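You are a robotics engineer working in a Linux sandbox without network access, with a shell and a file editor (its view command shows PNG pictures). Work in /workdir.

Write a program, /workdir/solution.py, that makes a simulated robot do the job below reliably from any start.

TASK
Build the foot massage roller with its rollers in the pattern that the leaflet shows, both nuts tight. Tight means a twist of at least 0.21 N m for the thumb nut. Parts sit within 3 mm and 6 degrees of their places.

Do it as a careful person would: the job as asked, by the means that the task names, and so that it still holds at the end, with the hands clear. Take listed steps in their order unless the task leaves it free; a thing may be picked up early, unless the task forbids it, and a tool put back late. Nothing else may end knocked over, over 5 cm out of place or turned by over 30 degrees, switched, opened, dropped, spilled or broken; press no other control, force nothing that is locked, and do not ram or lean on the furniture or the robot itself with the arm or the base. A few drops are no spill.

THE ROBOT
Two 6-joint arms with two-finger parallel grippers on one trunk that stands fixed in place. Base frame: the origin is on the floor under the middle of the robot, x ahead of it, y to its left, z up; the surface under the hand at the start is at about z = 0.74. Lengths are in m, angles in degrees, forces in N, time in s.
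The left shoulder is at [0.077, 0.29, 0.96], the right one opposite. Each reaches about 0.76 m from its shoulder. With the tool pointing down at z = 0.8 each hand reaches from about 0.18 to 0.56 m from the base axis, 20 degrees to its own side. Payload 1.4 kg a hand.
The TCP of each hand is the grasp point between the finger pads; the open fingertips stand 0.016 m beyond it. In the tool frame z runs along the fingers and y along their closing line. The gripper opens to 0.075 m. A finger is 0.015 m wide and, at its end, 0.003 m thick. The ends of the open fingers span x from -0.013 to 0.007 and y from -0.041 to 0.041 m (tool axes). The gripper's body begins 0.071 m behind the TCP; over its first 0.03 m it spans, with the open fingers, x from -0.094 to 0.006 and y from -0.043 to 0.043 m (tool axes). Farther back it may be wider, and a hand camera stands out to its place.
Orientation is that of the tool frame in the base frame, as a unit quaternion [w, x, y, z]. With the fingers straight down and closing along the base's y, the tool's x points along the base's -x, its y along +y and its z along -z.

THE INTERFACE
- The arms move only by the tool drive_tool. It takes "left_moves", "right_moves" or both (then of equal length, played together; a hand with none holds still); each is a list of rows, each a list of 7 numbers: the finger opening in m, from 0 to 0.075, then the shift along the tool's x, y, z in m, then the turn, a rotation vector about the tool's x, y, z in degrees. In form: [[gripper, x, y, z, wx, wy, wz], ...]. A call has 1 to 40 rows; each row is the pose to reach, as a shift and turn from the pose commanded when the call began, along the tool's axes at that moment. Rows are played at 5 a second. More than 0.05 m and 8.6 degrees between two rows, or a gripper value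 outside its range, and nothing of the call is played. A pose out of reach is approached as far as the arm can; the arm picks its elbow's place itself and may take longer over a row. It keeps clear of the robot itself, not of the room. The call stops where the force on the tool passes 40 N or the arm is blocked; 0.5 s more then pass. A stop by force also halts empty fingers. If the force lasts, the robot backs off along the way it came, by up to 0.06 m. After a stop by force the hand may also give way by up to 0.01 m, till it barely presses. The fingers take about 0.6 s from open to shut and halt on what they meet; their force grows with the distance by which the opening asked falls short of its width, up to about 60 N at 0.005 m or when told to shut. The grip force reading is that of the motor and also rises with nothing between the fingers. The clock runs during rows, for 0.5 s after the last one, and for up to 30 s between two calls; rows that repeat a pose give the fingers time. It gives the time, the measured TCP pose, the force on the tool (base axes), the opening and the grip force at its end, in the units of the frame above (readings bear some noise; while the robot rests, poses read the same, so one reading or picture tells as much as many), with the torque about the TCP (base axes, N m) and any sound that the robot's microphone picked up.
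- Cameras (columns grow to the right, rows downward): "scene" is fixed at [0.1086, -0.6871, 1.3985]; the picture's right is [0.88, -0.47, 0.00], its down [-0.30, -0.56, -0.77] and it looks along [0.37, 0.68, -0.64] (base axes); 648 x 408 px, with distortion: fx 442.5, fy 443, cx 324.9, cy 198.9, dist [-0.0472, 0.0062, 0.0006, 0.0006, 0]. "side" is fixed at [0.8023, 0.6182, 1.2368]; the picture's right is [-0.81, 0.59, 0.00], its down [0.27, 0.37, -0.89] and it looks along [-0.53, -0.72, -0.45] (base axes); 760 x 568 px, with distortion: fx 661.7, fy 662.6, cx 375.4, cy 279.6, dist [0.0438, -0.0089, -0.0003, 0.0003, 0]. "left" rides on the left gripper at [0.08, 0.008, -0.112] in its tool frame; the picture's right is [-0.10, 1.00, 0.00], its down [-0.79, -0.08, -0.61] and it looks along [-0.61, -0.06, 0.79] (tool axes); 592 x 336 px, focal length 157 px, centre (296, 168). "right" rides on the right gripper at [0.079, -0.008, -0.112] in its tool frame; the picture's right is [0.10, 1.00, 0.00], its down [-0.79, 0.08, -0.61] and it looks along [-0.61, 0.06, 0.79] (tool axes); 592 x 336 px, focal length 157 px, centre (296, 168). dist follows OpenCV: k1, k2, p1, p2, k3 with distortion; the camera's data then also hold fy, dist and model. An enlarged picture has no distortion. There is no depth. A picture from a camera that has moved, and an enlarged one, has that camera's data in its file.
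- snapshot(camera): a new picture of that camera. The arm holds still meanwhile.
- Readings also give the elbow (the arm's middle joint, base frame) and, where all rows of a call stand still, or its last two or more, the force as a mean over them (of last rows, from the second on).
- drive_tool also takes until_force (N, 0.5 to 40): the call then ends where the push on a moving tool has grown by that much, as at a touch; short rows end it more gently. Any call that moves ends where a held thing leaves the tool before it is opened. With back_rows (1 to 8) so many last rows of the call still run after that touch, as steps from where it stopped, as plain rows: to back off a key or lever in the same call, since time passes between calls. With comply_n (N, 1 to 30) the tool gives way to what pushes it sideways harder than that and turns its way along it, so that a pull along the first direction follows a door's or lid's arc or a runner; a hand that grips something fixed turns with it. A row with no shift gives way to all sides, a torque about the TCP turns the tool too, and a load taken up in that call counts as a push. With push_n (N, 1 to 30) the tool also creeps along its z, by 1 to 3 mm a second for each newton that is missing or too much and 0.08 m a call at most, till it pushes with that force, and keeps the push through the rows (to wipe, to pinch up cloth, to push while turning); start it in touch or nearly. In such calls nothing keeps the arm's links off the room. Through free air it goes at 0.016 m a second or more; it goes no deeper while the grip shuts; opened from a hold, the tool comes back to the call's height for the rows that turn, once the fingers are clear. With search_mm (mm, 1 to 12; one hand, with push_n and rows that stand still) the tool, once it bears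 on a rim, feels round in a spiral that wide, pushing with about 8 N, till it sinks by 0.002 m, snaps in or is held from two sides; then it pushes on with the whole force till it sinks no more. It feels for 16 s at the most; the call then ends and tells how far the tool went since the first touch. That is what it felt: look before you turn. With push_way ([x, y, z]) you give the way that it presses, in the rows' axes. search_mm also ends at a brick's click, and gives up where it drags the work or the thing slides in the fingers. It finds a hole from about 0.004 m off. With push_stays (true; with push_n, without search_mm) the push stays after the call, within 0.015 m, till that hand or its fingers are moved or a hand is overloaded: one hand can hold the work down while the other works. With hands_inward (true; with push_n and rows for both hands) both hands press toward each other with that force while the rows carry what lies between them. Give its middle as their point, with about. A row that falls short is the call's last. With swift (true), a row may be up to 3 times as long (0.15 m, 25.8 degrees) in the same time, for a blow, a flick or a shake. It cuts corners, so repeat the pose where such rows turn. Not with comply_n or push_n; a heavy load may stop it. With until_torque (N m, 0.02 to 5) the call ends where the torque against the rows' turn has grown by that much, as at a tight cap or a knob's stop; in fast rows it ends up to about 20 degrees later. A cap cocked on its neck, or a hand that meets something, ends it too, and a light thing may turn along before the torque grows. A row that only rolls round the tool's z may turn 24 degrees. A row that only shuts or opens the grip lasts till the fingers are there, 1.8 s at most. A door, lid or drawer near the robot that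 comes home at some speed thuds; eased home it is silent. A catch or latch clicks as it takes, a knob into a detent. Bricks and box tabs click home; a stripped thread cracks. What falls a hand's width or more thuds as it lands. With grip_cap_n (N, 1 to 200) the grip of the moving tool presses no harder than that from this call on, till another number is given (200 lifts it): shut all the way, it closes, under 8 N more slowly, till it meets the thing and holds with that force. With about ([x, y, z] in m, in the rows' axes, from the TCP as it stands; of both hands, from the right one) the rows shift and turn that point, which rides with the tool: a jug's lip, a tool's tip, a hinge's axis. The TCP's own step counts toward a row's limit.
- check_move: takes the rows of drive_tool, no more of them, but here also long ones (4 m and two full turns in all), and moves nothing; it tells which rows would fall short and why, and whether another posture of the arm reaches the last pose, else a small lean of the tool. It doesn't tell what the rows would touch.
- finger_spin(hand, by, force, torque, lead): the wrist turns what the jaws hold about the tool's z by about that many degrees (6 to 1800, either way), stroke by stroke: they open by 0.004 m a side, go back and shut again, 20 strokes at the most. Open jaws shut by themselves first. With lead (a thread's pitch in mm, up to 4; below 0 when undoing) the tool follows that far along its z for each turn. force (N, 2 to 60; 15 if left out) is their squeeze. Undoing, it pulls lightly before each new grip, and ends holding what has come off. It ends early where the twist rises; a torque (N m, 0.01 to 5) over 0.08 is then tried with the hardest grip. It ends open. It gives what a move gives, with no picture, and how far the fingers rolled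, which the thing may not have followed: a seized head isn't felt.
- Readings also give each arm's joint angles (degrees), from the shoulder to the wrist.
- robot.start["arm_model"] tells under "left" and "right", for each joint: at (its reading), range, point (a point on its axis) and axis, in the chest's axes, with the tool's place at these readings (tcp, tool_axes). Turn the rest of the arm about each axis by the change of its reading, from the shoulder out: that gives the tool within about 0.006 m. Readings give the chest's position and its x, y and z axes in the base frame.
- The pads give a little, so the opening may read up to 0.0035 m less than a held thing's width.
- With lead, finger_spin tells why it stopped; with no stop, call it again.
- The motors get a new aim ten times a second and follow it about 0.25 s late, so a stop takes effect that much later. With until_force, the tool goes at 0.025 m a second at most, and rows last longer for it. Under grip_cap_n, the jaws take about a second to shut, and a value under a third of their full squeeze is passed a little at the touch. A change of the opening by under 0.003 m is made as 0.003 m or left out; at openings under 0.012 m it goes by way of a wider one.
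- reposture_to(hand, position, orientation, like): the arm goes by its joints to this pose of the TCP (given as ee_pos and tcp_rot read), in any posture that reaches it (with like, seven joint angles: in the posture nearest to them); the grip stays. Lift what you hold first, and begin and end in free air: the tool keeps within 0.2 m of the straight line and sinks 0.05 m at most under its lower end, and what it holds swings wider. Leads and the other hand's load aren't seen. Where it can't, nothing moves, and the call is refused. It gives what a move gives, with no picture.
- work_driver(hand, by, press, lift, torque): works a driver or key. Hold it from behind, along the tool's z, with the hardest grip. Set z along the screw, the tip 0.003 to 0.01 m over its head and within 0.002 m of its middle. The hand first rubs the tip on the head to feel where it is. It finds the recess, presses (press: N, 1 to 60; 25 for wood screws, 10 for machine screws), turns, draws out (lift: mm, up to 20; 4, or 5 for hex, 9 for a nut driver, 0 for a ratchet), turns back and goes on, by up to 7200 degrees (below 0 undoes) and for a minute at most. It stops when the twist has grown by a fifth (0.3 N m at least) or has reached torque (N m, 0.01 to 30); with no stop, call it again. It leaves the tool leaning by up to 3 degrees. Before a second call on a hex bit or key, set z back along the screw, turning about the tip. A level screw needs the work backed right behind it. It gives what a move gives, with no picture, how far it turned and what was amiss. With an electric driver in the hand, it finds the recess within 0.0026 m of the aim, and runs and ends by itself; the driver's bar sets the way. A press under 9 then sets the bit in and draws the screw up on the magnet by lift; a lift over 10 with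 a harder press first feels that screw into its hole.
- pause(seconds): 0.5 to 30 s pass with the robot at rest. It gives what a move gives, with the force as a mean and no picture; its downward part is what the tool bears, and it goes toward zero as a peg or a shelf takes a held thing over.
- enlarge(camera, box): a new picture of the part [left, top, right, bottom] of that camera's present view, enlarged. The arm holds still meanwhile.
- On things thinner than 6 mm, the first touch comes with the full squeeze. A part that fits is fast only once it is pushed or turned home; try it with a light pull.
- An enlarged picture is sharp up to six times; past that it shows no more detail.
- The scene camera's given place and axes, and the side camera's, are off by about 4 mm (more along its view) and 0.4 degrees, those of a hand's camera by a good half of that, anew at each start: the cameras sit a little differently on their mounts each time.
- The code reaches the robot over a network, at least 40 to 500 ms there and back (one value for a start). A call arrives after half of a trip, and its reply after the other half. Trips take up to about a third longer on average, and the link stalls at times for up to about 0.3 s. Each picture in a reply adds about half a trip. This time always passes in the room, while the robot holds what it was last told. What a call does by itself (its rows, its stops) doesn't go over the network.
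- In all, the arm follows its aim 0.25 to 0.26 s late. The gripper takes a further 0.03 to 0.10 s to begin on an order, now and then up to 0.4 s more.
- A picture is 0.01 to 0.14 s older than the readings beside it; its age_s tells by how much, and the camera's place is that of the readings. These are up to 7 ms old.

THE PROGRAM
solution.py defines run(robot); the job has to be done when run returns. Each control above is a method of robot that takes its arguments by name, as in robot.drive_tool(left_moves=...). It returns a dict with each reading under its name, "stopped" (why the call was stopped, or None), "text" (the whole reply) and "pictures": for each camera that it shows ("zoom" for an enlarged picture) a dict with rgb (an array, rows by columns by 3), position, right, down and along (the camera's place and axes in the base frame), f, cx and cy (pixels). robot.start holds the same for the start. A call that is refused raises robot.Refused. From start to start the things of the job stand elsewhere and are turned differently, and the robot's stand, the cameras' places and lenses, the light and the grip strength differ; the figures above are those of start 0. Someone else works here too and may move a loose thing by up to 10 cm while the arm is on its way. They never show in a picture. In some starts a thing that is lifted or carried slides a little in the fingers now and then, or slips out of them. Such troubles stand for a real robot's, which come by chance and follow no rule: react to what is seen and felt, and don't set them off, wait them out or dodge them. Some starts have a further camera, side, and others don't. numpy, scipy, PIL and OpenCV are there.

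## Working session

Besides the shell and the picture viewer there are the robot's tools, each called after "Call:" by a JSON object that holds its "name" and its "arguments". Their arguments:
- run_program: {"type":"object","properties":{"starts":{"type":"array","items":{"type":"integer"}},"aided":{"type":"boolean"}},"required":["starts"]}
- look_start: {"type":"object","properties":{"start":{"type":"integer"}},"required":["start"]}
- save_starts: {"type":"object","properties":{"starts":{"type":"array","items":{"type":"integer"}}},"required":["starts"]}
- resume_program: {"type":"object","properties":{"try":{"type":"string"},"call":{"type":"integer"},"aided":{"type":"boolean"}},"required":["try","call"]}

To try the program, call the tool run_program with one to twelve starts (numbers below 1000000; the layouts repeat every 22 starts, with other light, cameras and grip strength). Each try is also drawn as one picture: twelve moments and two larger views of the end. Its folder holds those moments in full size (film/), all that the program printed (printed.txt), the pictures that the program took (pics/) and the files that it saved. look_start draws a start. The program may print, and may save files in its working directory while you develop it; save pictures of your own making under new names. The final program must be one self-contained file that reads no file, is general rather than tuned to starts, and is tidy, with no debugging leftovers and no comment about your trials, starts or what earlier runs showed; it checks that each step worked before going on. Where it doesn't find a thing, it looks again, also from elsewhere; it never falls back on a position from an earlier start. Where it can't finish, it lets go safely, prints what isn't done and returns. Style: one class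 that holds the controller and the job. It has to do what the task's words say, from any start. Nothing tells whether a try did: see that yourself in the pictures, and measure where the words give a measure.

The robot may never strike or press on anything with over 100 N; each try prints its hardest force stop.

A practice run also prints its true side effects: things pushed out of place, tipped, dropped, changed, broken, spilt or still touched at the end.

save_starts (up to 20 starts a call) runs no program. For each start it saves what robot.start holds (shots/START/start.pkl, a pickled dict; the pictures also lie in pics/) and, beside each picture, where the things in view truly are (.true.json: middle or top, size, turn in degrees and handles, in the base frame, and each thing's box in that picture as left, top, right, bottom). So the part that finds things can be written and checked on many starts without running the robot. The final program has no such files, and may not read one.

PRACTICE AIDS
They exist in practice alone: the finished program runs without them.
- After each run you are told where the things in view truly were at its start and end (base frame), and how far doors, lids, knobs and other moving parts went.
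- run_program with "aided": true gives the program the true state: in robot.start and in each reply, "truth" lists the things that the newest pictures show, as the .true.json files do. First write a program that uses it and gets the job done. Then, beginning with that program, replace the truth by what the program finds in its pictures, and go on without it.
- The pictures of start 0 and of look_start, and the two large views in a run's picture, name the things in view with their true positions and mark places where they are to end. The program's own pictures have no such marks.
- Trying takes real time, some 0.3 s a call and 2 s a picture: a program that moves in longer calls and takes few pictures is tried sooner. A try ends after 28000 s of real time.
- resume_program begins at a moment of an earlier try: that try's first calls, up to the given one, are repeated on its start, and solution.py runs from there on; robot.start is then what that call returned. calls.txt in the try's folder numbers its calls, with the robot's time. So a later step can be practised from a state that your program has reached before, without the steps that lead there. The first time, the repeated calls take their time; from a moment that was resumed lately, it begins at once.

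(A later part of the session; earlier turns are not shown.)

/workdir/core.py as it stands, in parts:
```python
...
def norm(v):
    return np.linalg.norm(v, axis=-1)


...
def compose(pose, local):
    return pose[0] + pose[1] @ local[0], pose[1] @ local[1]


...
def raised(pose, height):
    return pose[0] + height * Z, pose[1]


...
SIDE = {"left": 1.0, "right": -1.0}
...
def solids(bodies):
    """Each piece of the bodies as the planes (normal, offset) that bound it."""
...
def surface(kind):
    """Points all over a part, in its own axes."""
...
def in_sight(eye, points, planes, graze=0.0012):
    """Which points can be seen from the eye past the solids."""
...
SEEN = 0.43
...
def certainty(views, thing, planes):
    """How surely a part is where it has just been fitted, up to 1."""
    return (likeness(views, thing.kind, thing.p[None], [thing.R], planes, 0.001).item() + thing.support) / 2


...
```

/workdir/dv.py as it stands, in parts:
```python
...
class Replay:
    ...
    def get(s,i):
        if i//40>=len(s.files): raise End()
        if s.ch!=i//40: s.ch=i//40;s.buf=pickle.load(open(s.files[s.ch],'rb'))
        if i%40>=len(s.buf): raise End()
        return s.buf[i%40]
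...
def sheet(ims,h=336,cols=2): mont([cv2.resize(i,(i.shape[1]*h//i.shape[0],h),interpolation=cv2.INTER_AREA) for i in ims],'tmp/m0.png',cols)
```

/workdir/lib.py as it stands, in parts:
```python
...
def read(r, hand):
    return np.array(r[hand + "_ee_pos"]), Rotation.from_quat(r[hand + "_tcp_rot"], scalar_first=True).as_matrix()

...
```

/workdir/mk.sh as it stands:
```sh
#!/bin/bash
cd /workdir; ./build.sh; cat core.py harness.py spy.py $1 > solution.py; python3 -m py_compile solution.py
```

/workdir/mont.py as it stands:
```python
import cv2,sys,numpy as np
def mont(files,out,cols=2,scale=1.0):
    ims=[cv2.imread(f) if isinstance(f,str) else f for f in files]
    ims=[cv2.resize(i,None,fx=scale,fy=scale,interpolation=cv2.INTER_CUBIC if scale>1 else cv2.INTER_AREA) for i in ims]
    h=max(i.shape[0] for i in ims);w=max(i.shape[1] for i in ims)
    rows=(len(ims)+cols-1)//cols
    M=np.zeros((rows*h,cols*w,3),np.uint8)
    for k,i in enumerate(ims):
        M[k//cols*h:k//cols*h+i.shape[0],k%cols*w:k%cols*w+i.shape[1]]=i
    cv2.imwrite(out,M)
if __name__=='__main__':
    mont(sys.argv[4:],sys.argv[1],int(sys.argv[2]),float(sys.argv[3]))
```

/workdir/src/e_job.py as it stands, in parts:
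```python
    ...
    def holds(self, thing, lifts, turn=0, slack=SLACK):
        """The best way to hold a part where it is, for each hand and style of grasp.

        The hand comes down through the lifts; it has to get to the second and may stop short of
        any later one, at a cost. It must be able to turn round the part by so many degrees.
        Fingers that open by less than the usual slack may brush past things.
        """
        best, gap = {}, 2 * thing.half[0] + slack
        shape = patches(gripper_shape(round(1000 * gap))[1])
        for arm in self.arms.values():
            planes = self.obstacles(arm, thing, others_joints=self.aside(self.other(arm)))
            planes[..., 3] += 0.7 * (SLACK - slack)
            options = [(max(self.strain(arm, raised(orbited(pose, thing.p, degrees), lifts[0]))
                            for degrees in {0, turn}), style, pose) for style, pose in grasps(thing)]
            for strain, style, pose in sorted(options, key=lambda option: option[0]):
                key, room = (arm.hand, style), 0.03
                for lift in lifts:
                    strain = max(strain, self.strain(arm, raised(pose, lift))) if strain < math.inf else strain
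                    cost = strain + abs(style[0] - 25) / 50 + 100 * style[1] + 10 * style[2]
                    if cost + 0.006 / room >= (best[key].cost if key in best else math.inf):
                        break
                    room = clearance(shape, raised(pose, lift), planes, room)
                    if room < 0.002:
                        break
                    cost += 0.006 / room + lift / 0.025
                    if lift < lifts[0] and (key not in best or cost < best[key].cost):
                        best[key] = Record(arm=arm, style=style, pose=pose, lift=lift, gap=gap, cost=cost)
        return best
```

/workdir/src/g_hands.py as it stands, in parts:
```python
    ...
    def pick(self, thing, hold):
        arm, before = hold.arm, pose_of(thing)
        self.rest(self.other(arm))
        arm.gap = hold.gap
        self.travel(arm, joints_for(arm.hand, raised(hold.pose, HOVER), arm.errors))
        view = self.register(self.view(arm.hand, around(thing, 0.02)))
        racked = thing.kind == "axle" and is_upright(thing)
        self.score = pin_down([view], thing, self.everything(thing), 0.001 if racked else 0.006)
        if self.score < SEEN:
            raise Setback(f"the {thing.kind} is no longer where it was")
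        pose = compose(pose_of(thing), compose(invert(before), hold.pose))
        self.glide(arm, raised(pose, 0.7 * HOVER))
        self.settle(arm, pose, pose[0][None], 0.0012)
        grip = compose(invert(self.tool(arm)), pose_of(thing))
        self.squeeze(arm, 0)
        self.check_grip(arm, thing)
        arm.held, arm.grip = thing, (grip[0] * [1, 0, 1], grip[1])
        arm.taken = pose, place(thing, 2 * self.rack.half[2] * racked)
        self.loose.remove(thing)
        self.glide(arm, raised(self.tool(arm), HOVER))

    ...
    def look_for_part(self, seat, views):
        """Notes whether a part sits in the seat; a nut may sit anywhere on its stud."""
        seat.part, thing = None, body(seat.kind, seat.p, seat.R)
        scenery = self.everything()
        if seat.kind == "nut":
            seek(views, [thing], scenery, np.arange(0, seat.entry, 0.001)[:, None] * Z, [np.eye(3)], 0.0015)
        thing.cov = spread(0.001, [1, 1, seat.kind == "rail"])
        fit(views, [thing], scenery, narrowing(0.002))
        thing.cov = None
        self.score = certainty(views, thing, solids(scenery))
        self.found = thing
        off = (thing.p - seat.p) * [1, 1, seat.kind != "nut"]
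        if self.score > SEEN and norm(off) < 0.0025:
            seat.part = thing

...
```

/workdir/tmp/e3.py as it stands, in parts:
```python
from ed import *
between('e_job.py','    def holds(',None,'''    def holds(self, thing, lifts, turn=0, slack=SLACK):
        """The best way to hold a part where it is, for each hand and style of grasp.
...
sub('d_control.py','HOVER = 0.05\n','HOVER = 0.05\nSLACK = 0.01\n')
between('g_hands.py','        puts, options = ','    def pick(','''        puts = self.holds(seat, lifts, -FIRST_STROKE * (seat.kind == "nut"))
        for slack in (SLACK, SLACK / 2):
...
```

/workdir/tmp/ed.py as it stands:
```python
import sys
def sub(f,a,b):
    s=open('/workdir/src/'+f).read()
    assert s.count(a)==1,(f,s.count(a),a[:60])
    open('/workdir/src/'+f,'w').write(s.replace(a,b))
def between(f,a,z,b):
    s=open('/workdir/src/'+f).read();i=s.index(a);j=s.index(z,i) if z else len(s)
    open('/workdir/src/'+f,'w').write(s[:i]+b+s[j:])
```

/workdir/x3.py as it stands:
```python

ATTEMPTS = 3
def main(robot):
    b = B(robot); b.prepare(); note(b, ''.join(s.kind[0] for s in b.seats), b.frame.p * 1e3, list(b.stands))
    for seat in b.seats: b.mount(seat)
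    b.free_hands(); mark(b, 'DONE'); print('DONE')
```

Call:
{"name": "run_program", "arguments": {"starts": [0,17,18,2,9,12], "aided": true}}

```text
start 0: the program ran to its end; ended at 611 s after 438 calls; force stops 0; side effects: none; picture: runs/023_start0/film.png
truly, at the start (base frame, m): roller axle middle [0.53, -0.22, 0.814], turned -90.0 degrees; roller axle middle [0.53, -0.268, 0.814], turned -90.0 degrees; roller axle middle [0.53, -0.316, 0.814], turned -90.0 degrees; roller axle middle [0.53, -0.364, 0.814], turned -90.0 degrees; ribbed roller middle [0.478, 0.2, 0.768], turned 120.0 degrees; fluted roller middle [0.299, 0.296, 0.754], turned -176.0 degrees; fluted roller middle [0.333, -0.257, 0.768], turned 62.0 degrees; ribbed roller middle [0.522, 0.054, 0.768], turned -93.0 degrees; knobbly roller middle [0.344, 0.223, 0.768], turned -3.0 degrees; knobbly roller middle [0.392, 0.073, 0.768], turned 34.0 degrees; knobbly roller middle [0.386, -0.361, 0.768], turned 177.0 degrees; knobbly roller middle [0.591, 0.201, 0.754], turned -93.0 degrees; ribbed roller middle [0.34, 0.158, 0.768], turned -90.0 degrees; fluted roller middle [0.503, 0.247, 0.768], turned -5.0 degrees; fluted roller middle [0.45, -0.236, 0.768], turned -90.0 degrees; ribbed roller middle [0.522, 0.102, 0.768], turned -12.0 degrees
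truly, at the end (base frame, m): roller axle middle [0.45, -0.053, 0.817], turned -79.0 degrees; roller axle middle [0.449, -0.019, 0.817], turned -70.0 degrees; roller axle middle [0.45, -0.088, 0.817], turned -70.0 degrees; roller axle middle [0.449, -0.122, 0.817], turned -79.0 degrees; ribbed roller middle [0.449, -0.019, 0.786], turned 53.0 degrees; fluted roller middle [0.299, 0.296, 0.754], turned -176.0 degrees; fluted roller middle [0.45, -0.088, 0.786], turned 130.0 degrees; ribbed roller middle [0.522, 0.054, 0.768], turned -93.0 degrees; knobbly roller middle [0.344, 0.223, 0.768], turned -3.0 degrees; knobbly roller middle [0.392, 0.073, 0.768], turned 34.0 degrees; knobbly roller middle [0.386, -0.361, 0.768], turned 177.0 degrees; knobbly roller middle [0.591, 0.201, 0.754], turned -93.0 degrees; ribbed roller middle [0.34, 0.158, 0.768], turned -90.0 degrees; fluted roller middle [0.503, 0.247, 0.768], turned -5.0 degrees; fluted roller middle [0.45, -0.053, 0.786], turned -21.0 degrees; ribbed roller middle [0.522, 0.102, 0.768], turned -12.0 degrees
Setback('3 attempts with the ribbed have failed')
calls 438 real 1035 cpu 92

start 17: the program ran to its end; ended at 542 s after 349 calls; force stops 0; side effects: none; picture: runs/023_start17/film.png
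truly, at the start (base frame, m): roller axle middle [0.48, -0.27, 0.814], turned -90.0 degrees; roller axle middle [0.48, -0.318, 0.814], turned -90.0 degrees; roller axle middle [0.48, -0.366, 0.814], turned -90.0 degrees; roller axle middle [0.48, -0.414, 0.814], turned -90.0 degrees; ribbed roller middle [0.221, -0.072, 0.754], turned -89.0 degrees; fluted roller middle [0.22, 0.115, 0.754], turned 96.0 degrees; fluted roller middle [0.417, -0.286, 0.768], turned 132.0 degrees; ribbed roller middle [0.459, 0.178, 0.768], turned 136.0 degrees; knobbly roller middle [0.292, 0.131, 0.768], turned 140.0 degrees; knobbly roller middle [0.299, 0.19, 0.768], turned -137.0 degrees; knobbly roller middle [0.266, -0.331, 0.768], turned 114.0 degrees; knobbly roller middle [0.415, 0.024, 0.768], turned 4.0 degrees; ribbed roller middle [0.501, 0.105, 0.768], turned 57.0 degrees; fluted roller middle [0.496, -0.011, 0.768], turned -164.0 degrees; fluted roller middle [0.347, -0.313, 0.768], turned 177.0 degrees; ribbed roller middle [0.219, -0.006, 0.754], turned 88.0 degrees
truly, at the end (base frame, m): roller axle middle [0.4, -0.071, 0.817], turned -65.0 degrees; roller axle middle [0.4, -0.104, 0.817], turned -67.0 degrees; roller axle middle [0.4, -0.138, 0.817], turned -58.0 degrees; roller axle middle [0.399, -0.172, 0.817], turned -79.0 degrees; ribbed roller middle [0.221, -0.072, 0.754], turned -89.0 degrees; fluted roller middle [0.22, 0.115, 0.754], turned 96.0 degrees; fluted roller middle [0.417, -0.286, 0.768], turned 132.0 degrees; ribbed roller middle [0.401, -0.071, 0.818], turned 48.0 degrees; knobbly roller middle [0.292, 0.131, 0.768], turned 140.0 degrees; knobbly roller middle [0.299, 0.19, 0.768], turned -137.0 degrees; knobbly roller middle [0.266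, -0.331, 0.768], turned 114.0 degrees; knobbly roller middle [0.415, 0.024, 0.768], turned 4.0 degrees; ribbed roller middle [0.4, -0.07, 0.786], turned -1.0 degrees; fluted roller middle [0.496, -0.011, 0.768], turned -164.0 degrees; fluted roller middle [0.347, -0.313, 0.768], turned 177.0 degrees; ribbed roller middle [0.401, -0.071, 0.85], turned 84.0 degrees
Setback('3 attempts with the ribbed have failed')
calls 349 real 947 cpu 109

start 18: the program ran to its end; ended at 497 s after 362 calls; force stops 0; side effects: none; picture: runs/023_start18/film.png
truly, at the start (base frame, m): roller axle middle [0.63, -0.12, 0.814], turned -90.0 degrees; roller axle middle [0.63, -0.168, 0.814], turned -90.0 degrees; roller axle middle [0.63, -0.216, 0.814], turned -90.0 degrees; roller axle middle [0.63, -0.264, 0.814], turned -90.0 degrees; ribbed roller middle [0.367, 0.3, 0.754], turned 90.0 degrees; fluted roller middle [0.572, 0.303, 0.768], turned -75.0 degrees; fluted roller middle [0.555, -0.139, 0.768], turned -17.0 degrees; ribbed roller middle [0.354, 0.179, 0.754], turned -89.0 degrees; knobbly roller middle [0.393, 0.392, 0.754], turned -176.0 degrees; knobbly roller middle [0.471, 0.185, 0.768], turned -9.0 degrees; knobbly roller middle [0.521, -0.247, 0.768], turned 121.0 degrees; knobbly roller middle [0.468, 0.338, 0.768], turned 61.0 degrees; ribbed roller middle [0.454, 0.274, 0.768], turned -33.0 degrees; fluted roller middle [0.608, -0.083, 0.768], turned -149.0 degrees; fluted roller middle [0.408, -0.151, 0.768], turned 84.0 degrees; ribbed roller middle [0.622, 0.345, 0.768], turned -5.0 degrees
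truly, at the end (base frame, m): roller axle middle [0.549, -0.021, 0.817], turned -100.0 degrees; roller axle middle [0.549, 0.013, 0.817], turned -71.0 degrees; roller axle middle [0.55, 0.047, 0.817], turned -51.0 degrees; roller axle middle [0.549, 0.081, 0.817], turned -52.0 degrees; ribbed roller middle [0.367, 0.3, 0.754], turned 90.0 degrees; fluted roller middle [0.572, 0.303, 0.768], turned -75.0 degrees; fluted roller middle [0.555, -0.139, 0.768], turned -17.0 degrees; ribbed roller middle [0.354, 0.179, 0.754], turned -89.0 degrees; knobbly roller middle [0.393, 0.392, 0.754], turned -176.0 degrees; knobbly roller middle [0.471, 0.185, 0.768], turned -9.0 degrees; knobbly roller middle [0.521, -0.247, 0.768], turned 121.0 degrees; knobbly roller middle [0.468, 0.338, 0.768], turned 61.0 degrees; ribbed roller middle [0.55, 0.081, 0.786], turned -91.0 degrees; fluted roller middle [0.608, -0.083, 0.768], turned -149.0 degrees; fluted roller middle [0.408, -0.151, 0.768], turned 84.0 degrees; ribbed roller middle [0.549, 0.081, 0.818], turned -103.0 degrees
Setback('3 attempts with the ribbed have failed')
calls 362 real 1013 cpu 97

start 2: the program ran to its end; ended at 649 s after 520 calls; force stops 0; side effects: none; picture: runs/023_start2/film.png
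truly, at the start (base frame, m): roller axle middle [0.53, -0.07, 0.814], turned -90.0 degrees; roller axle middle [0.53, -0.118, 0.814], turned -90.0 degrees; roller axle middle [0.53, -0.166, 0.814], turned -90.0 degrees; roller axle middle [0.53, -0.214, 0.814], turned -90.0 degrees; ribbed roller middle [0.259, 0.233, 0.754], turned 98.0 degrees; fluted roller middle [0.48, 0.44, 0.754], turned 171.0 degrees; fluted roller middle [0.442, -0.119, 0.768], turned -109.0 degrees; ribbed roller middle [0.552, 0.341, 0.768], turned 144.0 degrees; knobbly roller middle [0.476, -0.057, 0.768], turned 125.0 degrees; knobbly roller middle [0.453, 0.367, 0.768], turned 94.0 degrees; knobbly roller middle [0.3, -0.216, 0.768], turned -166.0 degrees; knobbly roller middle [0.559, 0.444, 0.754], turned -175.0 degrees; ribbed roller middle [0.316, 0.436, 0.754], turned 7.0 degrees; fluted roller middle [0.26, 0.026, 0.754], turned 94.0 degrees; fluted roller middle [0.495, -0.228, 0.768], turned -110.0 degrees; ribbed roller middle [0.503, 0.241, 0.768], turned 76.0 degrees
truly, at the end (base frame, m): roller axle middle [0.45, 0.029, 0.817], turned -106.0 degrees; roller axle middle [0.452, 0.063, 0.817], turned -34.0 degrees; roller axle middle [0.45, 0.095, 0.817], turned -32.0 degrees; roller axle middle [0.45, 0.13, 0.817], turned -41.0 degrees; ribbed roller middle [0.45, 0.03, 0.818], turned 124.0 degrees; fluted roller middle [0.48, 0.44, 0.754], turned 171.0 degrees; fluted roller middle [0.45, 0.096, 0.786], turned -59.0 degrees; ribbed roller middle [0.45, 0.029, 0.786], turned 65.0 degrees; knobbly roller middle [0.476, -0.057, 0.768], turned 125.0 degrees; knobbly roller middle [0.453, 0.367, 0.768], turned 94.0 degrees; knobbly roller middle [0.3, -0.216, 0.768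], turned -166.0 degrees; knobbly roller middle [0.559, 0.444, 0.754], turned -175.0 degrees; ribbed roller middle [0.316, 0.436, 0.754], turned 7.0 degrees; fluted roller middle [0.26, 0.026, 0.754], turned 94.0 degrees; fluted roller middle [0.451, 0.063, 0.786], turned -31.0 degrees; ribbed roller middle [0.45, 0.131, 0.786], turned -3.0 degrees
Setback('3 attempts with the ribbed have failed')
calls 520 real 1315 cpu 117

start 9: the program ran to its end; ended at 460 s after 386 calls; force stops 0; side effects: none; picture: runs/023_start9/film.png
truly, at the start (base frame, m): roller axle middle [0.58, -0.22, 0.814], turned -90.0 degrees; roller axle middle [0.58, -0.268, 0.814], turned -90.0 degrees; roller axle middle [0.58, -0.316, 0.814], turned -90.0 degrees; roller axle middle [0.58, -0.364, 0.814], turned -90.0 degrees; ribbed roller middle [0.601, 0.158, 0.768], turned -165.0 degrees; fluted roller middle [0.529, 0.133, 0.768], turned -46.0 degrees; fluted roller middle [0.528, -0.31, 0.768], turned 66.0 degrees; ribbed roller middle [0.314, 0.221, 0.754], turned -80.0 degrees; knobbly roller middle [0.315, 0.163, 0.754], turned -92.0 degrees; knobbly roller middle [0.462, 0.096, 0.768], turned 99.0 degrees; knobbly roller middle [0.466, -0.371, 0.768], turned 52.0 degrees; knobbly roller middle [0.606, 0.101, 0.768], turned -89.0 degrees; ribbed roller middle [0.509, 0.284, 0.754], turned 168.0 degrees; fluted roller middle [0.508, 0.205, 0.768], turned -9.0 degrees; fluted roller middle [0.5, -0.236, 0.768], turned -90.0 degrees; ribbed roller middle [0.571, 0.3, 0.754], turned 176.0 degrees
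truly, at the end (base frame, m): roller axle middle [0.5, -0.053, 0.817], turned -80.0 degrees; roller axle middle [0.501, -0.019, 0.817], turned -79.0 degrees; roller axle middle [0.5, -0.087, 0.817], turned -70.0 degrees; roller axle middle [0.499, -0.122, 0.817], turned -80.0 degrees; ribbed roller middle [0.501, -0.019, 0.786], turned 135.0 degrees; fluted roller middle [0.529, 0.133, 0.768], turned -46.0 degrees; fluted roller middle [0.528, -0.31, 0.768], turned 66.0 degrees; ribbed roller middle [0.501, -0.019, 0.818], turned -75.0 degrees; knobbly roller middle [0.315, 0.163, 0.754], turned -92.0 degrees; knobbly roller middle [0.462, 0.096, 0.768], turned 99.0 degrees; knobbly roller middle [0.466, -0.371, 0.768], turned 52.0 degrees; knobbly roller middle [0.606, 0.101, 0.768], turned -89.0 degrees; ribbed roller middle [0.502, -0.019, 0.85], turned 104.0 degrees; fluted roller middle [0.508, 0.205, 0.768], turned -9.0 degrees; fluted roller middle [0.5, -0.236, 0.768], turned -90.0 degrees; ribbed roller middle [0.571, 0.3, 0.754], turned 176.0 degrees
Setback('3 attempts with the ribbed have failed')
calls 386 real 991 cpu 118

start 12: the program ran to its end; ended at 497 s after 371 calls; force stops 0; side effects: none; picture: runs/023_start12/film.png
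truly, at the start (base frame, m): roller axle middle [0.58, -0.27, 0.814], turned -90.0 degrees; roller axle middle [0.58, -0.318, 0.814], turned -90.0 degrees; roller axle middle [0.58, -0.366, 0.814], turned -90.0 degrees; roller axle middle [0.58, -0.414, 0.814], turned -90.0 degrees; ribbed roller middle [0.349, 0.003, 0.768], turned 25.0 degrees; fluted roller middle [0.438, 0.155, 0.768], turned 89.0 degrees; fluted roller middle [0.453, -0.368, 0.768], turned 53.0 degrees; ribbed roller middle [0.655, 0.19, 0.754], turned -95.0 degrees; knobbly roller middle [0.509, 0.253, 0.754], turned 172.0 degrees; knobbly roller middle [0.413, 0.078, 0.768], turned 95.0 degrees; knobbly roller middle [0.53, -0.373, 0.768], turned 89.0 degrees; knobbly roller middle [0.383, 0.183, 0.768], turned 71.0 degrees; ribbed roller middle [0.479, 0.091, 0.768], turned -71.0 degrees; fluted roller middle [0.551, 0.019, 0.768], turned 135.0 degrees; fluted roller middle [0.544, -0.423, 0.768], turned 95.0 degrees; ribbed roller middle [0.31, -0.152, 0.754], turned -88.0 degrees
truly, at the end (base frame, m): roller axle middle [0.499, -0.069, 0.817], turned -69.0 degrees; roller axle middle [0.5, -0.104, 0.817], turned -70.0 degrees; roller axle middle [0.499, -0.138, 0.817], turned -70.0 degrees; roller axle middle [0.499, -0.172, 0.817], turned -73.0 degrees; ribbed roller middle [0.499, -0.069, 0.786], turned 67.0 degrees; fluted roller middle [0.438, 0.155, 0.768], turned 89.0 degrees; fluted roller middle [0.453, -0.368, 0.768], turned 53.0 degrees; ribbed roller middle [0.498, -0.068, 0.85], turned 6.0 degrees; knobbly roller middle [0.509, 0.253, 0.754], turned 172.0 degrees; knobbly roller middle [0.413, 0.078, 0.768], turned 95.0 degrees; knobbly roller middle [0.53, -0.373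, 0.768], turned 89.0 degrees; knobbly roller middle [0.383, 0.183, 0.768], turned 71.0 degrees; ribbed roller middle [0.499, -0.069, 0.818], turned -39.0 degrees; fluted roller middle [0.551, 0.019, 0.768], turned 135.0 degrees; fluted roller middle [0.544, -0.423, 0.768], turned 95.0 degrees; ribbed roller middle [0.31, -0.152, 0.754], turned -88.0 degrees
Setback('3 attempts with the ribbed have failed')
calls 371 real 948 cpu 133
```

```bash
cd /workdir && for s in 0 17 2; do echo == $s; grep -E 'part |SETB|empty|stock' runs/023_start$s/notes.txt | cut -c1-110; done; grep -h SETB runs/023_*/notes.txt | cut -d' ' -f3- | sort | uniq -c
```

```text
== 0
62 t78 stock True 19 19
89 t137 part axle True 0.75 0.98 150 [ 1.09 -0.06  0.35  0.05  1.25 -0.  ]
110 t161 part axle True 0.75 0.95 158 [-0.11 -0.06  0.71 -0.12  0.   -0.  ]
139 t194 part axle True 0.74 0.92 157 [ 0.15 -0.02  0.63  0.01  0.1   0.  ]
168 t227 part axle True 0.72 0.92 156 [ 0.9   0.3   0.11 -0.37  0.86  0.  ]
172 t236 SETBACK the ribbed is no longer where it was
215 t290 part ribbed False 0.16 0.31 651 [-0.15 -0.06 -0.55 -0.3  -0.06  0.  ]
215 t290 stock True 15 15
231 t318  empty 0.17 0.33
239 t327 part ribbed True 0.45 0.90 100 [ 0.05  0.4   0.54 -0.53  0.3   0.  ]
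260 t357  empty 0.17 0.34
270 t367 part fluted True 0.45 0.91 111 [ 0.62  0.44  0.2  -0.09 -0.2   0.  ]
290 t395  empty 0.19 0.39
300 t406 part fluted False 0.42 0.85 113 [ 0.57  0.06  0.15  0.   -0.01  0.  ]
300 t406 SETBACK the fluted is not seen in its place
343 t461 part fluted True 0.44 0.87 457 [ 0.49  0.08  0.28 -0.02 -0.07 -0.  ]
343 t461 stock True 12 12
346 t471 SETBACK the ribbed is no longer where it was
389 t527 part ribbed False 0.15 0.29 596 [ 0.24 -0.27  0.44  0.07 -0.25  0.  ]
389 t527 stock True 12 12
392 t540 SETBACK the ribbed is no longer where it was
435 t596 part ribbed False 0.16 0.32 596 [ 0.12  0.48  0.61  0.19 -0.29  0.  ]
435 t596 stock True 12 12
438 t610 SETBACK the ribbed is no longer where it was
== 17
53 t72 stock True 19 19
83 t137 part axle True 0.75 0.95 157 [ 0.12  0.03 -0.11 -0.15  0.21 -0.  ]
109 t169 part axle True 0.75 0.96 155 [-1.08  0.52  0.56 -0.68 -1.09  0.  ]
137 t205 part axle True 0.75 0.95 158 [-0.27 -0.07  0.24 -0.15 -0.09  0.  ]
169 t245 part axle True 0.75 0.95 156 [ 0.45  1.21  0.49 -1.35  0.52 -0.  ]
190 t276  empty 0.14 0.29
199 t288 part ribbed False 0.42 0.84 142 [-0.18  0.57  0.52 -0.22  0.32 -0.  ]
199 t288 SETBACK the ribbed is not seen in its place
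242 t348 part ribbed False 0.39 0.79 767 [-0.09  0.6   0.71  0.18 -0.28 -0.  ]
242 t348 stock False 14 15
267 t401  empty 0.42 0.85
276 t413 part ribbed False 0.35 0.70 142 [-0.52  0.08  0.79  0.39  0.03  0.  ]
276 t413 SETBACK the ribbed is not seen in its place
319 t474 part ribbed False 0.33 0.65 763 [-0.47  0.1   0.92  0.98 -0.52  0.  ]
319 t474 stock False 13 15
339 t528  empty 0.39 0.77
349 t539 part ribbed False 0.36 0.72 129 [ 0.26 -0.6   0.83  0.14 -0.64  0.  ]
349 t539 SETBACK the ribbed is not seen in its place
== 2
53 t61 stock True 19 19
90 t131 part axle True 0.74 0.93 150 [ 0.12 -0.35  0.66 -0.09  0.07 -0.  ]
141 t181 part axle True 0.68 0.89 135 [ 0.08 -0.35  0.83 -0.05  0.04  0.  ]
174 t215 part axle True 0.71 0.91 129 [ 0.17 -0.09  0.8  -0.08  0.19 -0.  ]
206 t246 part axle True 0.74 0.95 131 [ 1.13 -0.27  0.28 -0.01  1.24 -0.  ]
224 t269  empty 0.13 0.27
234 t280 part ribbed True 0.44 0.87 142 [-0.45  0.34  0.53 -0.2  -0.12  0.  ]
255 t306  empty 0.18 0.36
266 t317 part fluted False 0.43 0.85 114 [-0.33 -0.43  0.17 -0.27 -0.13 -0.  ]
266 t317 SETBACK the fluted is not seen in its place
309 t369 part fluted True 0.44 0.88 575 [-0.42 -0.28  0.32 -0.36 -0.1  -0.  ]
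309 t369 stock True 13 13
337 t402  empty 0.16 0.33
351 t413  empty 0.21 0.41
363 t425 part fluted True 0.43 0.87 104 [ 1.18  0.29  0.09  0.12  0.09 -0.  ]
367 t434 SETBACK the ribbed is no longer where it was
410 t485 part ribbed False 0.14 0.29 727 [ 0.25  0.27  0.48  0.39 -0.03 -0.  ]
410 t485 stock True 12 12
431 t516  empty 0.12 0.25
441 t525 part ribbed False 0.41 0.81 144 [ 0.46 -0.31  0.46  0.42  0.33  0.  ]
441 t525 SETBACK the ribbed is not seen in its place
484 t578 part ribbed False 0.41 0.81 718 [ 0.71 -0.58  0.7   0.52 -0.37  0.  ]
484 t578 stock False 11 12
509 t636  empty 0.45 0.89
520 t648 part ribbed False 0.35 0.70 122 [-0.26  0.29  0.61  0.01 -0.35  0.  ]
520 t648 SETBACK the ribbed is not seen in its place
      2 SETBACK the fluted is not seen in its place
      6 SETBACK the ribbed is no longer where it was
     13 SETBACK the ribbed is not seen in its place
```

```bash
cd /workdir && grep -h -A1 -E 'choose .* (ribbed|fluted)' runs/023_*/notes.txt | grep -v '^--' | paste - - | awk '{$2="";print}' | cut -c1-170; cat > tmp/pic.py <<'E'
from dv import *
ims=[]
for a in sys.argv[1:]:
    run,ks=a.split(':');R=Replay(run)
    for k in ks.split(','): ims.append(cv2.imdecode(R.get(int(k))[2]['pictures']['zoom']['rgb'],1)[...,::-1].copy())
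sheet(ims,260,2 if len(ims)<=4 else 3)
E
./py tmp/pic.py 023_start0:171,172,345,346
```

```text
168  choose 4 ribbed up [ 0.03 0.27 -0. ] left (30, 0.008, 0) 1.86 4.74 0.06 -80 172 t236 pick 0.00 37.90
215  choose 4 ribbed up [-0.03 0.27 -0. ] left (30, 0.008, 0) 1.87 4.74 0.06 -80 221 t307 settle 10.50 2 0.62
239  choose 5 fluted up [ 0. -0.17 -0. ] right (20, 0.008, 0) 1.85 4.04 0.04 80 245 t340 settle 10.44 1 1.04
270  choose 6 fluted up [-0.12 -0.19 -0. ] right (20, 0.008, 0) 1.87 4.11 0.04 80 275 t378 settle 10.04 1 0.79
343  choose 7 ribbed up [ 0.07 0.12 -0. ] right (30, 0.008, 0) 1.92 5.00 0.06 80 346 t471 pick 0.32 36.70
389  choose 7 ribbed up [ 0.07 0.12 -0. ] right (30, 0.008, 0) 1.93 5.00 0.06 80 392 t540 pick 0.34 36.70
435  choose 7 ribbed up [ 0.07 0.12 -0. ] right (30, 0.008, 0) 1.93 5.00 0.06 80 438 t610 pick 0.29 36.70
197  choose 4 ribbed up [-0.15 0.12 -0. ] right (20, 0.008, 0) 1.86 4.78 0.05 80 203 t267 settle 10.15 2 0.68
269  choose 4 ribbed up [-0.02 0.21 -0. ] right (30, 0.008, 0) 1.85 4.98 0.04 70 278 t370 settle 10.68 5 0.45
339  choose 4 ribbed LYING [ 0.16 0.31 -0.02] left (-50, 0.012, 0) 4.41 8.84 0.04 80 344 t466 settle 10.85 1 0.97
169  choose 4 ribbed up [ 0.1 0.23 -0. ] left (30, 0.008, 0) 1.85 4.60 0.06 -79 177 t263 settle 10.83 3 0.96
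242  choose 4 ribbed up [ 0.05 0.3 -0. ] left (30, 0.008, 0) 1.84 4.60 0.06 -79 248 t383 settle 10.12 2 0.99
319  choose 4 ribbed LYING [-0.18 0.11 -0.02] left (70, 0.012, 0) 4.17 5.13 0.04 -89 324 t508 settle 10.91 1 0.51
217  choose 4 ribbed up [-0.1 0.24 -0. ] left (40, 0.008, 0) 2.06 5.44 0.06 -80 221 t286 pick 0.02 38.00
264  choose 4 ribbed up [-0.06 0.2 -0. ] left (40, 0.008, 0) 2.09 5.44 0.06 -80 269 t357 settle 10.38 1 0.33
335  choose 4 ribbed up [ 0.07 0.32 -0. ] left (40, 0.008, 0) 2.09 5.44 0.06 -80 341 t472 settle 11.56 2 0.85
206  choose 4 ribbed up [ 0.05 0.16 -0. ] left (10, 0.008, 0) 2.06 4.47 0.04 -80 212 t259 settle 11.04 1 0.44
234  choose 5 fluted up [-0.01 -0.2 -0. ] right (30, 0.008, 0) 1.86 4.25 0.05 80 240 t292 settle 10.63 1 1.18
309  choose 6 fluted up [ 0.05 -0.31 -0. ] right (30, 0.008, 0) 1.87 4.08 0.05 90 316 t381 settle 10.51 3 0.64
363  choose 7 ribbed up [ 0.1 0.26 -0. ] left (20, 0.008, 0) 1.86 4.32 0.05 -80 367 t434 pick 0.10 36.20
410  choose 7 ribbed up [ 0.03 0.23 -0. ] left (20, 0.008, 0) 1.86 4.32 0.05 -80 415 t499 settle 10.62 1 0.48
484  choose 7 ribbed LYING [-0.19 0.15 -0.02] left (70, 0.008, 0) 3.31 4.93 0.04 -10 489 t614 settle 10.04 1 0.78
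207  choose 4 ribbed up [ 0.1 0.23 -0. ] left (30, 0.008, 0) 1.87 5.09 0.06 -80 213 t231 settle 11.18 1 0.96
283  choose 4 ribbed LYING [-0.19 0.29 -0.02] left (70, 0.008, 0) 3.35 5.58 0.04 10 288 t332 settle 10.98 1 0.50
356  choose 4 ribbed LYING [ 0.01 0.36 -0.02] left (80, 0.012, 0) 4.30 6.15 0.05 0 364 t438 settle 11.46 4 1.12
```

View /workdir/tmp/m0.png

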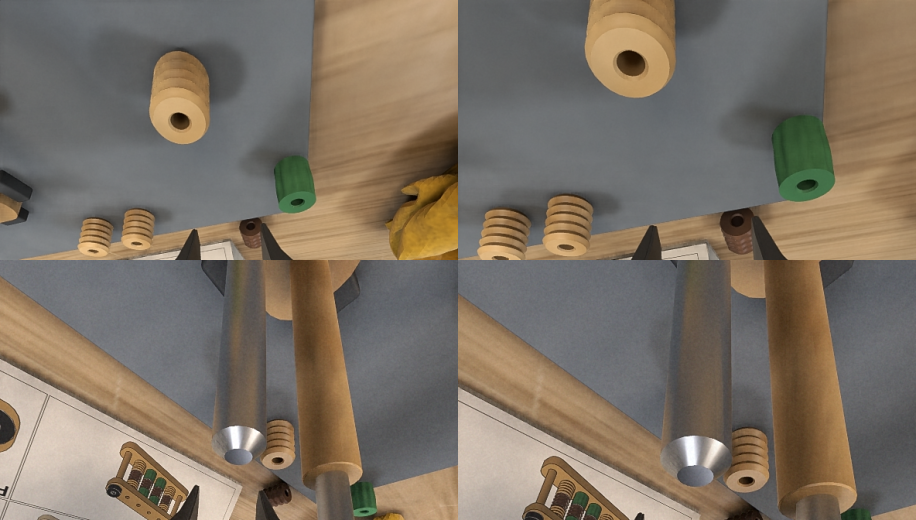

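```bash
cd /workdir && cat > tmp/e4.py <<'E'
from ed import *
sub('e_job.py','''                    cost += 0.006 / room + lift / 0.025
                    if lift < lifts[0] and (key not in best or cost < best[key].cost):
''','''                    if lift == lifts[0]:
                        eye = compose(raised(pose, lift), arm.mount)[0]
                        hidden = 1 - in_sight(eye, points, planes).mean()
                        continue
                    cost += 0.006 / room + lift / 0.025 + (4 if thing in self.loose else 1) * hidden
                    if key not in best or cost < best[key].cost:
''')
sub('e_job.py','''        for arm in self.arms.values():
''','''        points = thing.p + surface(thing.kind)[::5] @ thing.R.T
        for arm in self.arms.values():
            across = 3 * max(SIDE[arm.hand] * (self.frame.p - thing.p)[1], 0)
''')
sub('e_job.py','cost = strain + abs','cost = strain + across + abs')
sub('g_hands.py','''        if self.score < SEEN:
''','''        if self.score < SEEN:
            thing.p, thing.R = before
''')
sub('g_hands.py','''certainty(views, thing, solids(scenery))''','''certainty(views, thing, solids([]))''')
E
cd tmp && python3 e4.py && cd .. && ./mk.sh x3.py && cat > st.py <<'E'
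import sys,re,glob
import numpy as np
def vec(s): return np.array([float(x) for x in s.split()])
for f in sorted(glob.glob(f'runs/{sys.argv[1]}*/notes.txt')):
    L=open(f).read().split('\n');out=[];cur=None;extra=[];t0=0
    for l in L:
        m=re.match(r'(\d+) t(\d+) +(\S+) ?(.*)',l)
        if not m:
            continue
        n,t,k,r=int(m[1]),int(m[2]),m[3],m[4]
        if k=='choose':
            w=r.split();cur=[w[0]+('L' if 'LYING' in r else '')+':'];out.append(cur)
        elif k=='seen':
            v=vec(re.findall(r'\[([-\d. e]+)\]',r)[0]);s=float(r.split()[-1]);cur.append('s')
            if np.linalg.norm(v[:3])>7 or np.linalg.norm(v[3:])>5 or s<.65: extra.append(f'{n} seen {v} {s}')
        elif k=='lower': cur.append(('p' if 'pushed' in r else '.') if 'True' in r else 'X')
        elif k in('SETBACK','twist','leans','stroke','NOTE') or (k=='stock' and 'False' in r) or (k=='MARK' and 'DONE' in r): extra.append(f'{n} t{t} {k} {r}')
        elif k=='pick' and float(r.split()[0])<.55: extra.append(f'{n} pick {r[:10]}')
        elif k=='empty' and float(r.split()[0])>.33: extra.append(f'{n} empty {r}')
        elif k=='part' and 'True' in r and float(r.split()[2])<.53: extra.append(f'{n} part {r[:28]}')
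    print('==',f.split('/')[1],' '.join(''.join(c) for c in out));print('   '+' | '.join(extra))
E
python3 st.py 023 | grep ==
```

```text
== 023_start0 0:ssp. 1:s.. 2:ssp. 3:ss.p 4: 4:ss... 5:ss.... 6:ss.... 7: 7: 7:
== 023_start12 0:sp. 1:sp. 2:ss.. 3:s.. 4:ss.... 4:s.... 4L:ss.pX
== 023_start17 0:ss.. 1:ss.. 2:ssp. 3:ss.. 4:ss... 4:sss... 4L:ss..X
== 023_start18 0:ssp. 1:ssXssXsXsp. 2:ssXssp. 3:ssp. 4: 4:ss..p 4:ss...
== 023_start2 0:ssp. 1:ssXsXs.. 2:ssp. 3:ssp. 4:ss.... 5:ss..p. 6:ssXss.pp. 7: 7:ss.... 7L:ss.p..
== 023_start9 0:ssXss.p 1:s.. 2:ssXsXssp. 3:s.. 4:ss... 4L:ss.... 4L:ss..X
```

Call:
{"name": "run_program", "arguments": {"starts": [0,17,18,2], "aided": true}}

```text
start 0: the program ran to its end; ended at 1292 s after 817 calls; force stops 0; side effects: none; picture: runs/024_start0/film.png
truly, at the start (base frame, m): roller axle middle [0.53, -0.22, 0.814], turned -90.0 degrees; roller axle middle [0.53, -0.268, 0.814], turned -90.0 degrees; roller axle middle [0.53, -0.316, 0.814], turned -90.0 degrees; roller axle middle [0.53, -0.364, 0.814], turned -90.0 degrees; ribbed roller middle [0.478, 0.2, 0.768], turned 120.0 degrees; fluted roller middle [0.299, 0.296, 0.754], turned -176.0 degrees; fluted roller middle [0.333, -0.257, 0.768], turned 62.0 degrees; ribbed roller middle [0.522, 0.054, 0.768], turned -93.0 degrees; knobbly roller middle [0.344, 0.223, 0.768], turned -3.0 degrees; knobbly roller middle [0.392, 0.073, 0.768], turned 34.0 degrees; knobbly roller middle [0.386, -0.361, 0.768], turned 177.0 degrees; knobbly roller middle [0.591, 0.201, 0.754], turned -93.0 degrees; ribbed roller middle [0.34, 0.158, 0.768], turned -90.0 degrees; fluted roller middle [0.503, 0.247, 0.768], turned -5.0 degrees; fluted roller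 middle [0.45, -0.236, 0.768], turned -90.0 degrees; ribbed roller middle [0.522, 0.102, 0.768], turned -12.0 degrees
truly, at the end (base frame, m): roller axle middle [0.451, -0.054, 0.817], turned -79.0 degrees; roller axle middle [0.451, -0.02, 0.817], turned -72.0 degrees; roller axle middle [0.45, -0.088, 0.817], turned -70.0 degrees; roller axle middle [0.45, -0.122, 0.817], turned -80.0 degrees; ribbed roller middle [0.45, -0.02, 0.786], turned 49.0 degrees; fluted roller middle [0.451, -0.088, 0.85], turned 5.0 degrees; fluted roller middle [0.45, -0.088, 0.786], turned 129.0 degrees; ribbed roller middle [0.45, -0.121, 0.786], turned -22.0 degrees; knobbly roller middle [0.45, -0.088, 0.818], turned -72.0 degrees; knobbly roller middle [0.451, -0.054, 0.818], turned -16.0 degrees; knobbly roller middle [0.451, -0.02, 0.818], turned -95.0 degrees; knobbly roller middle [0.45, -0.122, 0.818], turned 79.0 degrees; ribbed roller middle [0.451, -0.02, 0.85], turned -150.0 degrees; fluted roller middle [0.451, -0.054, 0.85], turned -95.0 degrees; fluted roller middle [0.45, -0.054, 0.786], turned -32.0 degrees; ribbed roller middle [0.45, -0.122, 0.85], turned -74.0 degrees
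Setback('the right arm fell short of its goal')
calls 817 real 4617 cpu 136

start 17: the program ran to its end; ended at 1464 s after 880 calls; force stops 0; side effects: none; picture: runs/024_start17/film.png
truly, at the start (base frame, m): roller axle middle [0.48, -0.27, 0.814], turned -90.0 degrees; roller axle middle [0.48, -0.318, 0.814], turned -90.0 degrees; roller axle middle [0.48, -0.366, 0.814], turned -90.0 degrees; roller axle middle [0.48, -0.414, 0.814], turned -90.0 degrees; ribbed roller middle [0.221, -0.072, 0.754], turned -89.0 degrees; fluted roller middle [0.22, 0.115, 0.754], turned 96.0 degrees; fluted roller middle [0.417, -0.286, 0.768], turned 132.0 degrees; ribbed roller middle [0.459, 0.178, 0.768], turned 136.0 degrees; knobbly roller middle [0.292, 0.131, 0.768], turned 140.0 degrees; knobbly roller middle [0.299, 0.19, 0.768], turned -137.0 degrees; knobbly roller middle [0.266, -0.331, 0.768], turned 114.0 degrees; knobbly roller middle [0.415, 0.024, 0.768], turned 4.0 degrees; ribbed roller middle [0.501, 0.105, 0.768], turned 57.0 degrees; fluted roller middle [0.496, -0.011, 0.768], turned -164.0 degrees; fluted roller middle [0.347, -0.313, 0.768], turned 177.0 degrees; ribbed roller middle [0.219, -0.006, 0.754], turned 88.0 degrees
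truly, at the end (base frame, m): roller axle middle [0.401, -0.07, 0.817], turned -72.0 degrees; roller axle middle [0.4, -0.104, 0.817], turned -68.0 degrees; roller axle middle [0.4, -0.138, 0.817], turned -58.0 degrees; roller axle middle [0.4, -0.172, 0.817], turned -78.0 degrees; ribbed roller middle [0.4, -0.171, 0.85], turned -97.0 degrees; fluted roller middle [0.399, -0.138, 0.85], turned 84.0 degrees; fluted roller middle [0.4, -0.103, 0.786], turned -148.0 degrees; ribbed roller middle [0.399, -0.171, 0.786], turned 87.0 degrees; knobbly roller middle [0.4, -0.103, 0.818], turned 120.0 degrees; knobbly roller middle [0.4, -0.171, 0.818], turned -149.0 degrees; knobbly roller middle [0.401, -0.07, 0.818], turned -145.0 degrees; knobbly roller middle [0.399, -0.138, 0.818], turned 42.0 degrees; ribbed roller middle [0.401, -0.07, 0.786], turned -11.0 degrees; fluted roller middle [0.4, -0.103, 0.85], turned 136.0 degrees; fluted roller middle [0.399, -0.138, 0.786], turned -118.0 degrees; ribbed roller middle [0.401, -0.07, 0.85], turned 75.0 degrees
DONE
calls 880 real 4902 cpu 153

start 18: the program ran to its end; ended at 692 s after 485 calls; force stops 0; side effects: foot roller roller21 is still touched; picture: runs/024_start18/film.png
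truly, at the start (base frame, m): roller axle middle [0.63, -0.12, 0.814], turned -90.0 degrees; roller axle middle [0.63, -0.168, 0.814], turned -90.0 degrees; roller axle middle [0.63, -0.216, 0.814], turned -90.0 degrees; roller axle middle [0.63, -0.264, 0.814], turned -90.0 degrees; ribbed roller middle [0.367, 0.3, 0.754], turned 90.0 degrees; fluted roller middle [0.572, 0.303, 0.768], turned -75.0 degrees; fluted roller middle [0.555, -0.139, 0.768], turned -17.0 degrees; ribbed roller middle [0.354, 0.179, 0.754], turned -89.0 degrees; knobbly roller middle [0.393, 0.392, 0.754], turned -176.0 degrees; knobbly roller middle [0.471, 0.185, 0.768], turned -9.0 degrees; knobbly roller middle [0.521, -0.247, 0.768], turned 121.0 degrees; knobbly roller middle [0.468, 0.338, 0.768], turned 61.0 degrees; ribbed roller middle [0.454, 0.274, 0.768], turned -33.0 degrees; fluted roller middle [0.608, -0.083, 0.768], turned -149.0 degrees; fluted roller middle [0.408, -0.151, 0.768], turned 84.0 degrees; ribbed roller middle [0.622, 0.345, 0.768], turned -5.0 degrees
truly, at the end (base frame, m): roller axle middle [0.55, -0.022, 0.817], turned -99.0 degrees; roller axle middle [0.55, 0.012, 0.817], turned -72.0 degrees; roller axle middle [0.55, 0.046, 0.817], turned -52.0 degrees; roller axle middle [0.55, 0.081, 0.817], turned -53.0 degrees; ribbed roller middle [0.367, 0.3, 0.754], turned 90.0 degrees; fluted roller middle [0.55, 0.047, 0.786], turned -146.0 degrees; fluted roller middle [0.555, -0.139, 0.768], turned -17.0 degrees; ribbed roller middle [0.354, 0.179, 0.754], turned -89.0 degrees; knobbly roller middle [0.587, 0.431, 0.9], turned 12.0 degrees; knobbly roller middle [0.55, 0.081, 0.818], turned 20.0 degrees; knobbly roller middle [0.55, 0.012,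 0.818], turned 179.0 degrees; knobbly roller middle [0.55, 0.046, 0.818], turned 74.0 degrees; ribbed roller middle [0.55, -0.021, 0.786], turned -108.0 degrees; fluted roller middle [0.608, -0.083, 0.768], turned -149.0 degrees; fluted roller middle [0.55, 0.012, 0.786], turned 96.0 degrees; ribbed roller middle [0.55, 0.08, 0.786], turned 69.0 degrees
Setback('3 attempts with the knobbly have failed')
calls 485 real 1541 cpu 123

start 2: the program ran to its end; ended at 1443 s after 1064 calls; force stops 0; side effects: none; picture: runs/024_start2/film.png
truly, at the start (base frame, m): roller axle middle [0.53, -0.07, 0.814], turned -90.0 degrees; roller axle middle [0.53, -0.118, 0.814], turned -90.0 degrees; roller axle middle [0.53, -0.166, 0.814], turned -90.0 degrees; roller axle middle [0.53, -0.214, 0.814], turned -90.0 degrees; ribbed roller middle [0.259, 0.233, 0.754], turned 98.0 degrees; fluted roller middle [0.48, 0.44, 0.754], turned 171.0 degrees; fluted roller middle [0.442, -0.119, 0.768], turned -109.0 degrees; ribbed roller middle [0.552, 0.341, 0.768], turned 144.0 degrees; knobbly roller middle [0.476, -0.057, 0.768], turned 125.0 degrees; knobbly roller middle [0.453, 0.367, 0.768], turned 94.0 degrees; knobbly roller middle [0.3, -0.216, 0.768], turned -166.0 degrees; knobbly roller middle [0.559, 0.444, 0.754], turned -175.0 degrees; ribbed roller middle [0.316, 0.436, 0.754], turned 7.0 degrees; fluted roller middle [0.26, 0.026, 0.754], turned 94.0 degrees; fluted roller middle [0.495, -0.228, 0.768], turned -110.0 degrees; ribbed roller middle [0.503, 0.241, 0.768], turned 76.0 degrees
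truly, at the end (base frame, m): roller axle middle [0.45, 0.028, 0.817], turned -115.0 degrees; roller axle middle [0.45, 0.062, 0.817], turned -32.0 degrees; roller axle middle [0.45, 0.096, 0.817], turned -32.0 degrees; roller axle middle [0.451, 0.13, 0.817], turned -41.0 degrees; ribbed roller middle [0.45, 0.028, 0.85], turned 54.0 degrees; fluted roller middle [0.45, 0.062, 0.85], turned -168.0 degrees; fluted roller middle [0.45, 0.096, 0.786], turned -61.0 degrees; ribbed roller middle [0.45, 0.028, 0.786], turned 48.0 degrees; knobbly roller middle [0.45, 0.062, 0.818], turned -168.0 degrees; knobbly roller middle [0.451, 0.13, 0.818], turned 5.0 degrees; knobbly roller middle [0.45, 0.096, 0.818], turned -139.0 degrees; knobbly roller middle [0.45, 0.028, 0.818], turned -56.0 degrees; ribbed roller middle [0.451, 0.13, 0.85], turned -107.0 degrees; fluted roller middle [0.45, 0.096, 0.85], turned 172.0 degrees; fluted roller middle [0.45, 0.062, 0.786], turned -45.0 degrees; ribbed roller middle [0.451, 0.13, 0.786], turned 0.0 degrees
DONE
calls 1064 real 5121 cpu 161
```

```bash
cd /workdir && python3 st.py 024
```

```text
== 024_start0 0:ss.. 1:ss.. 2:ssp. 3:ss.. 4:ss... 5:ss.... 6:ss.... 7:s... 8:ss.... 9:ss.... 10:ss.... 11L:ss.. 12:ssXsp.. 13:ss... 14L:ssp. 15:ss.. 16:s.. 17:ssXs 18:ssXs
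   518 t705 leans [0.05 0.56] [ 1.51 -0.53] [-0.27 -1.28] [ 0.33 -0.43] | 558 t754 stroke left 20 20 | 660 t1003 twist 40 2 0.50 | 698 t1046 stroke right 22 20 | 810 t1283 twist 45 7 0.47
== 024_start17 0:ssp. 1:ss.. 2:ssp. 3:ssp. 4:ss... 5:ss.... 6:ss.... 7:ss.... 8:ss.... 9:ssp... 10:s.... 11:ss.... 12L:ss... 13:ss... 14L:ss.. 15L:ss.. 16:ss.Xs.. 17:ssXs 18:ssXs
   432 pick 0.46 26.50 | 516 pick 0.46 26.30 | 561 t824 leans [ 0.97 -0.94] [-0.17  0.2 ] [-0.1  -0.24] [-0.31 -0.28] | 571 t837 leans [ 0.77 -1.02] [0.13 0.83] [-0.06 -0.03] [-0.36 -0.28] | 612 t891 stroke right 22 20 | 722 t1159 twist 45 5 0.54 | 764 t1210 stroke right 22 20 | 873 t1456 twist 45 4 0.53 | 880 t1464 MARK DONE
== 024_start18 0:ssXs.. 1:ssXspp 2:ssp. 3:sXssXsp. 4:s... 5:ss.... 6:ss... 7:ss.... 8:ss.. 9:s... 10:ss.... 11L: 11L:
   428 t579 SETBACK the knobbly is not between the fingers | 430 t587 SETBACK the left arm fell short of its goal | 484 pick 0.53 26.40 | 485 t692 SETBACK the left arm fell short of its goal
== 024_start2 0:ss.. 1:ss.. 2:ss.p 3:ssp. 4:s.... 5:ss..p. 6:ss.... 7:ss.... 8:ss.... 9:ss..p. 10:ss.... 11L:ss... 12L:ss... 13L:ssp. 14L:ss.. 15L:ss.. 16:s.Xs.XsXsXsXs.p 17:ssXs 18:sssXs
   541 part ribbed True 0.52 0.79 117 [- | 557 t684 leans [ 2.14 -1.63] [ 0.21 -0.1 ] [ 0.52 -1.53] [ 0.57 -1.23] | 565 t690 leans [ 1.13 -0.17] [-0.12  0.32] [-0.32 -0.68] [-0.74 -0.46] | 578 t706 leans [0.33 0.57] [-0.13  0.7 ] [-0.35 -0.36] [-0.4   0.99] | 590 t717 leans [ 0.68 -0.56] [ 0.81 -0.74] [-0.2  -0.55] [-0.   -0.58] | 597 t721 leans [ 0.84 -0.31] [ 0.96 -1.01] [-0.49 -0.33] [ 0.12 -0.88] | 604 t727 leans [ 0.59 -0.07] [ 1.36 -1.24] [-0.09 -0.72] [ 0.15 -1.11] | 652 t781 stroke left 22 20 | 653 t786 SETBACK the right arm fell short of its goal | 684 t829 SETBACK the right arm fell short of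 its goal | 727 t878 stroke left 22 20 | 837 t1094 twist 45 5 0.49 | 895 t1151 stroke right 20 20 | 896 t1155 SETBACK the right arm fell short of its goal | 939 t1204 stroke right 20 20 | 1057 t1435 twist 24 5 0.53 | 1064 t1443 MARK DONE
```

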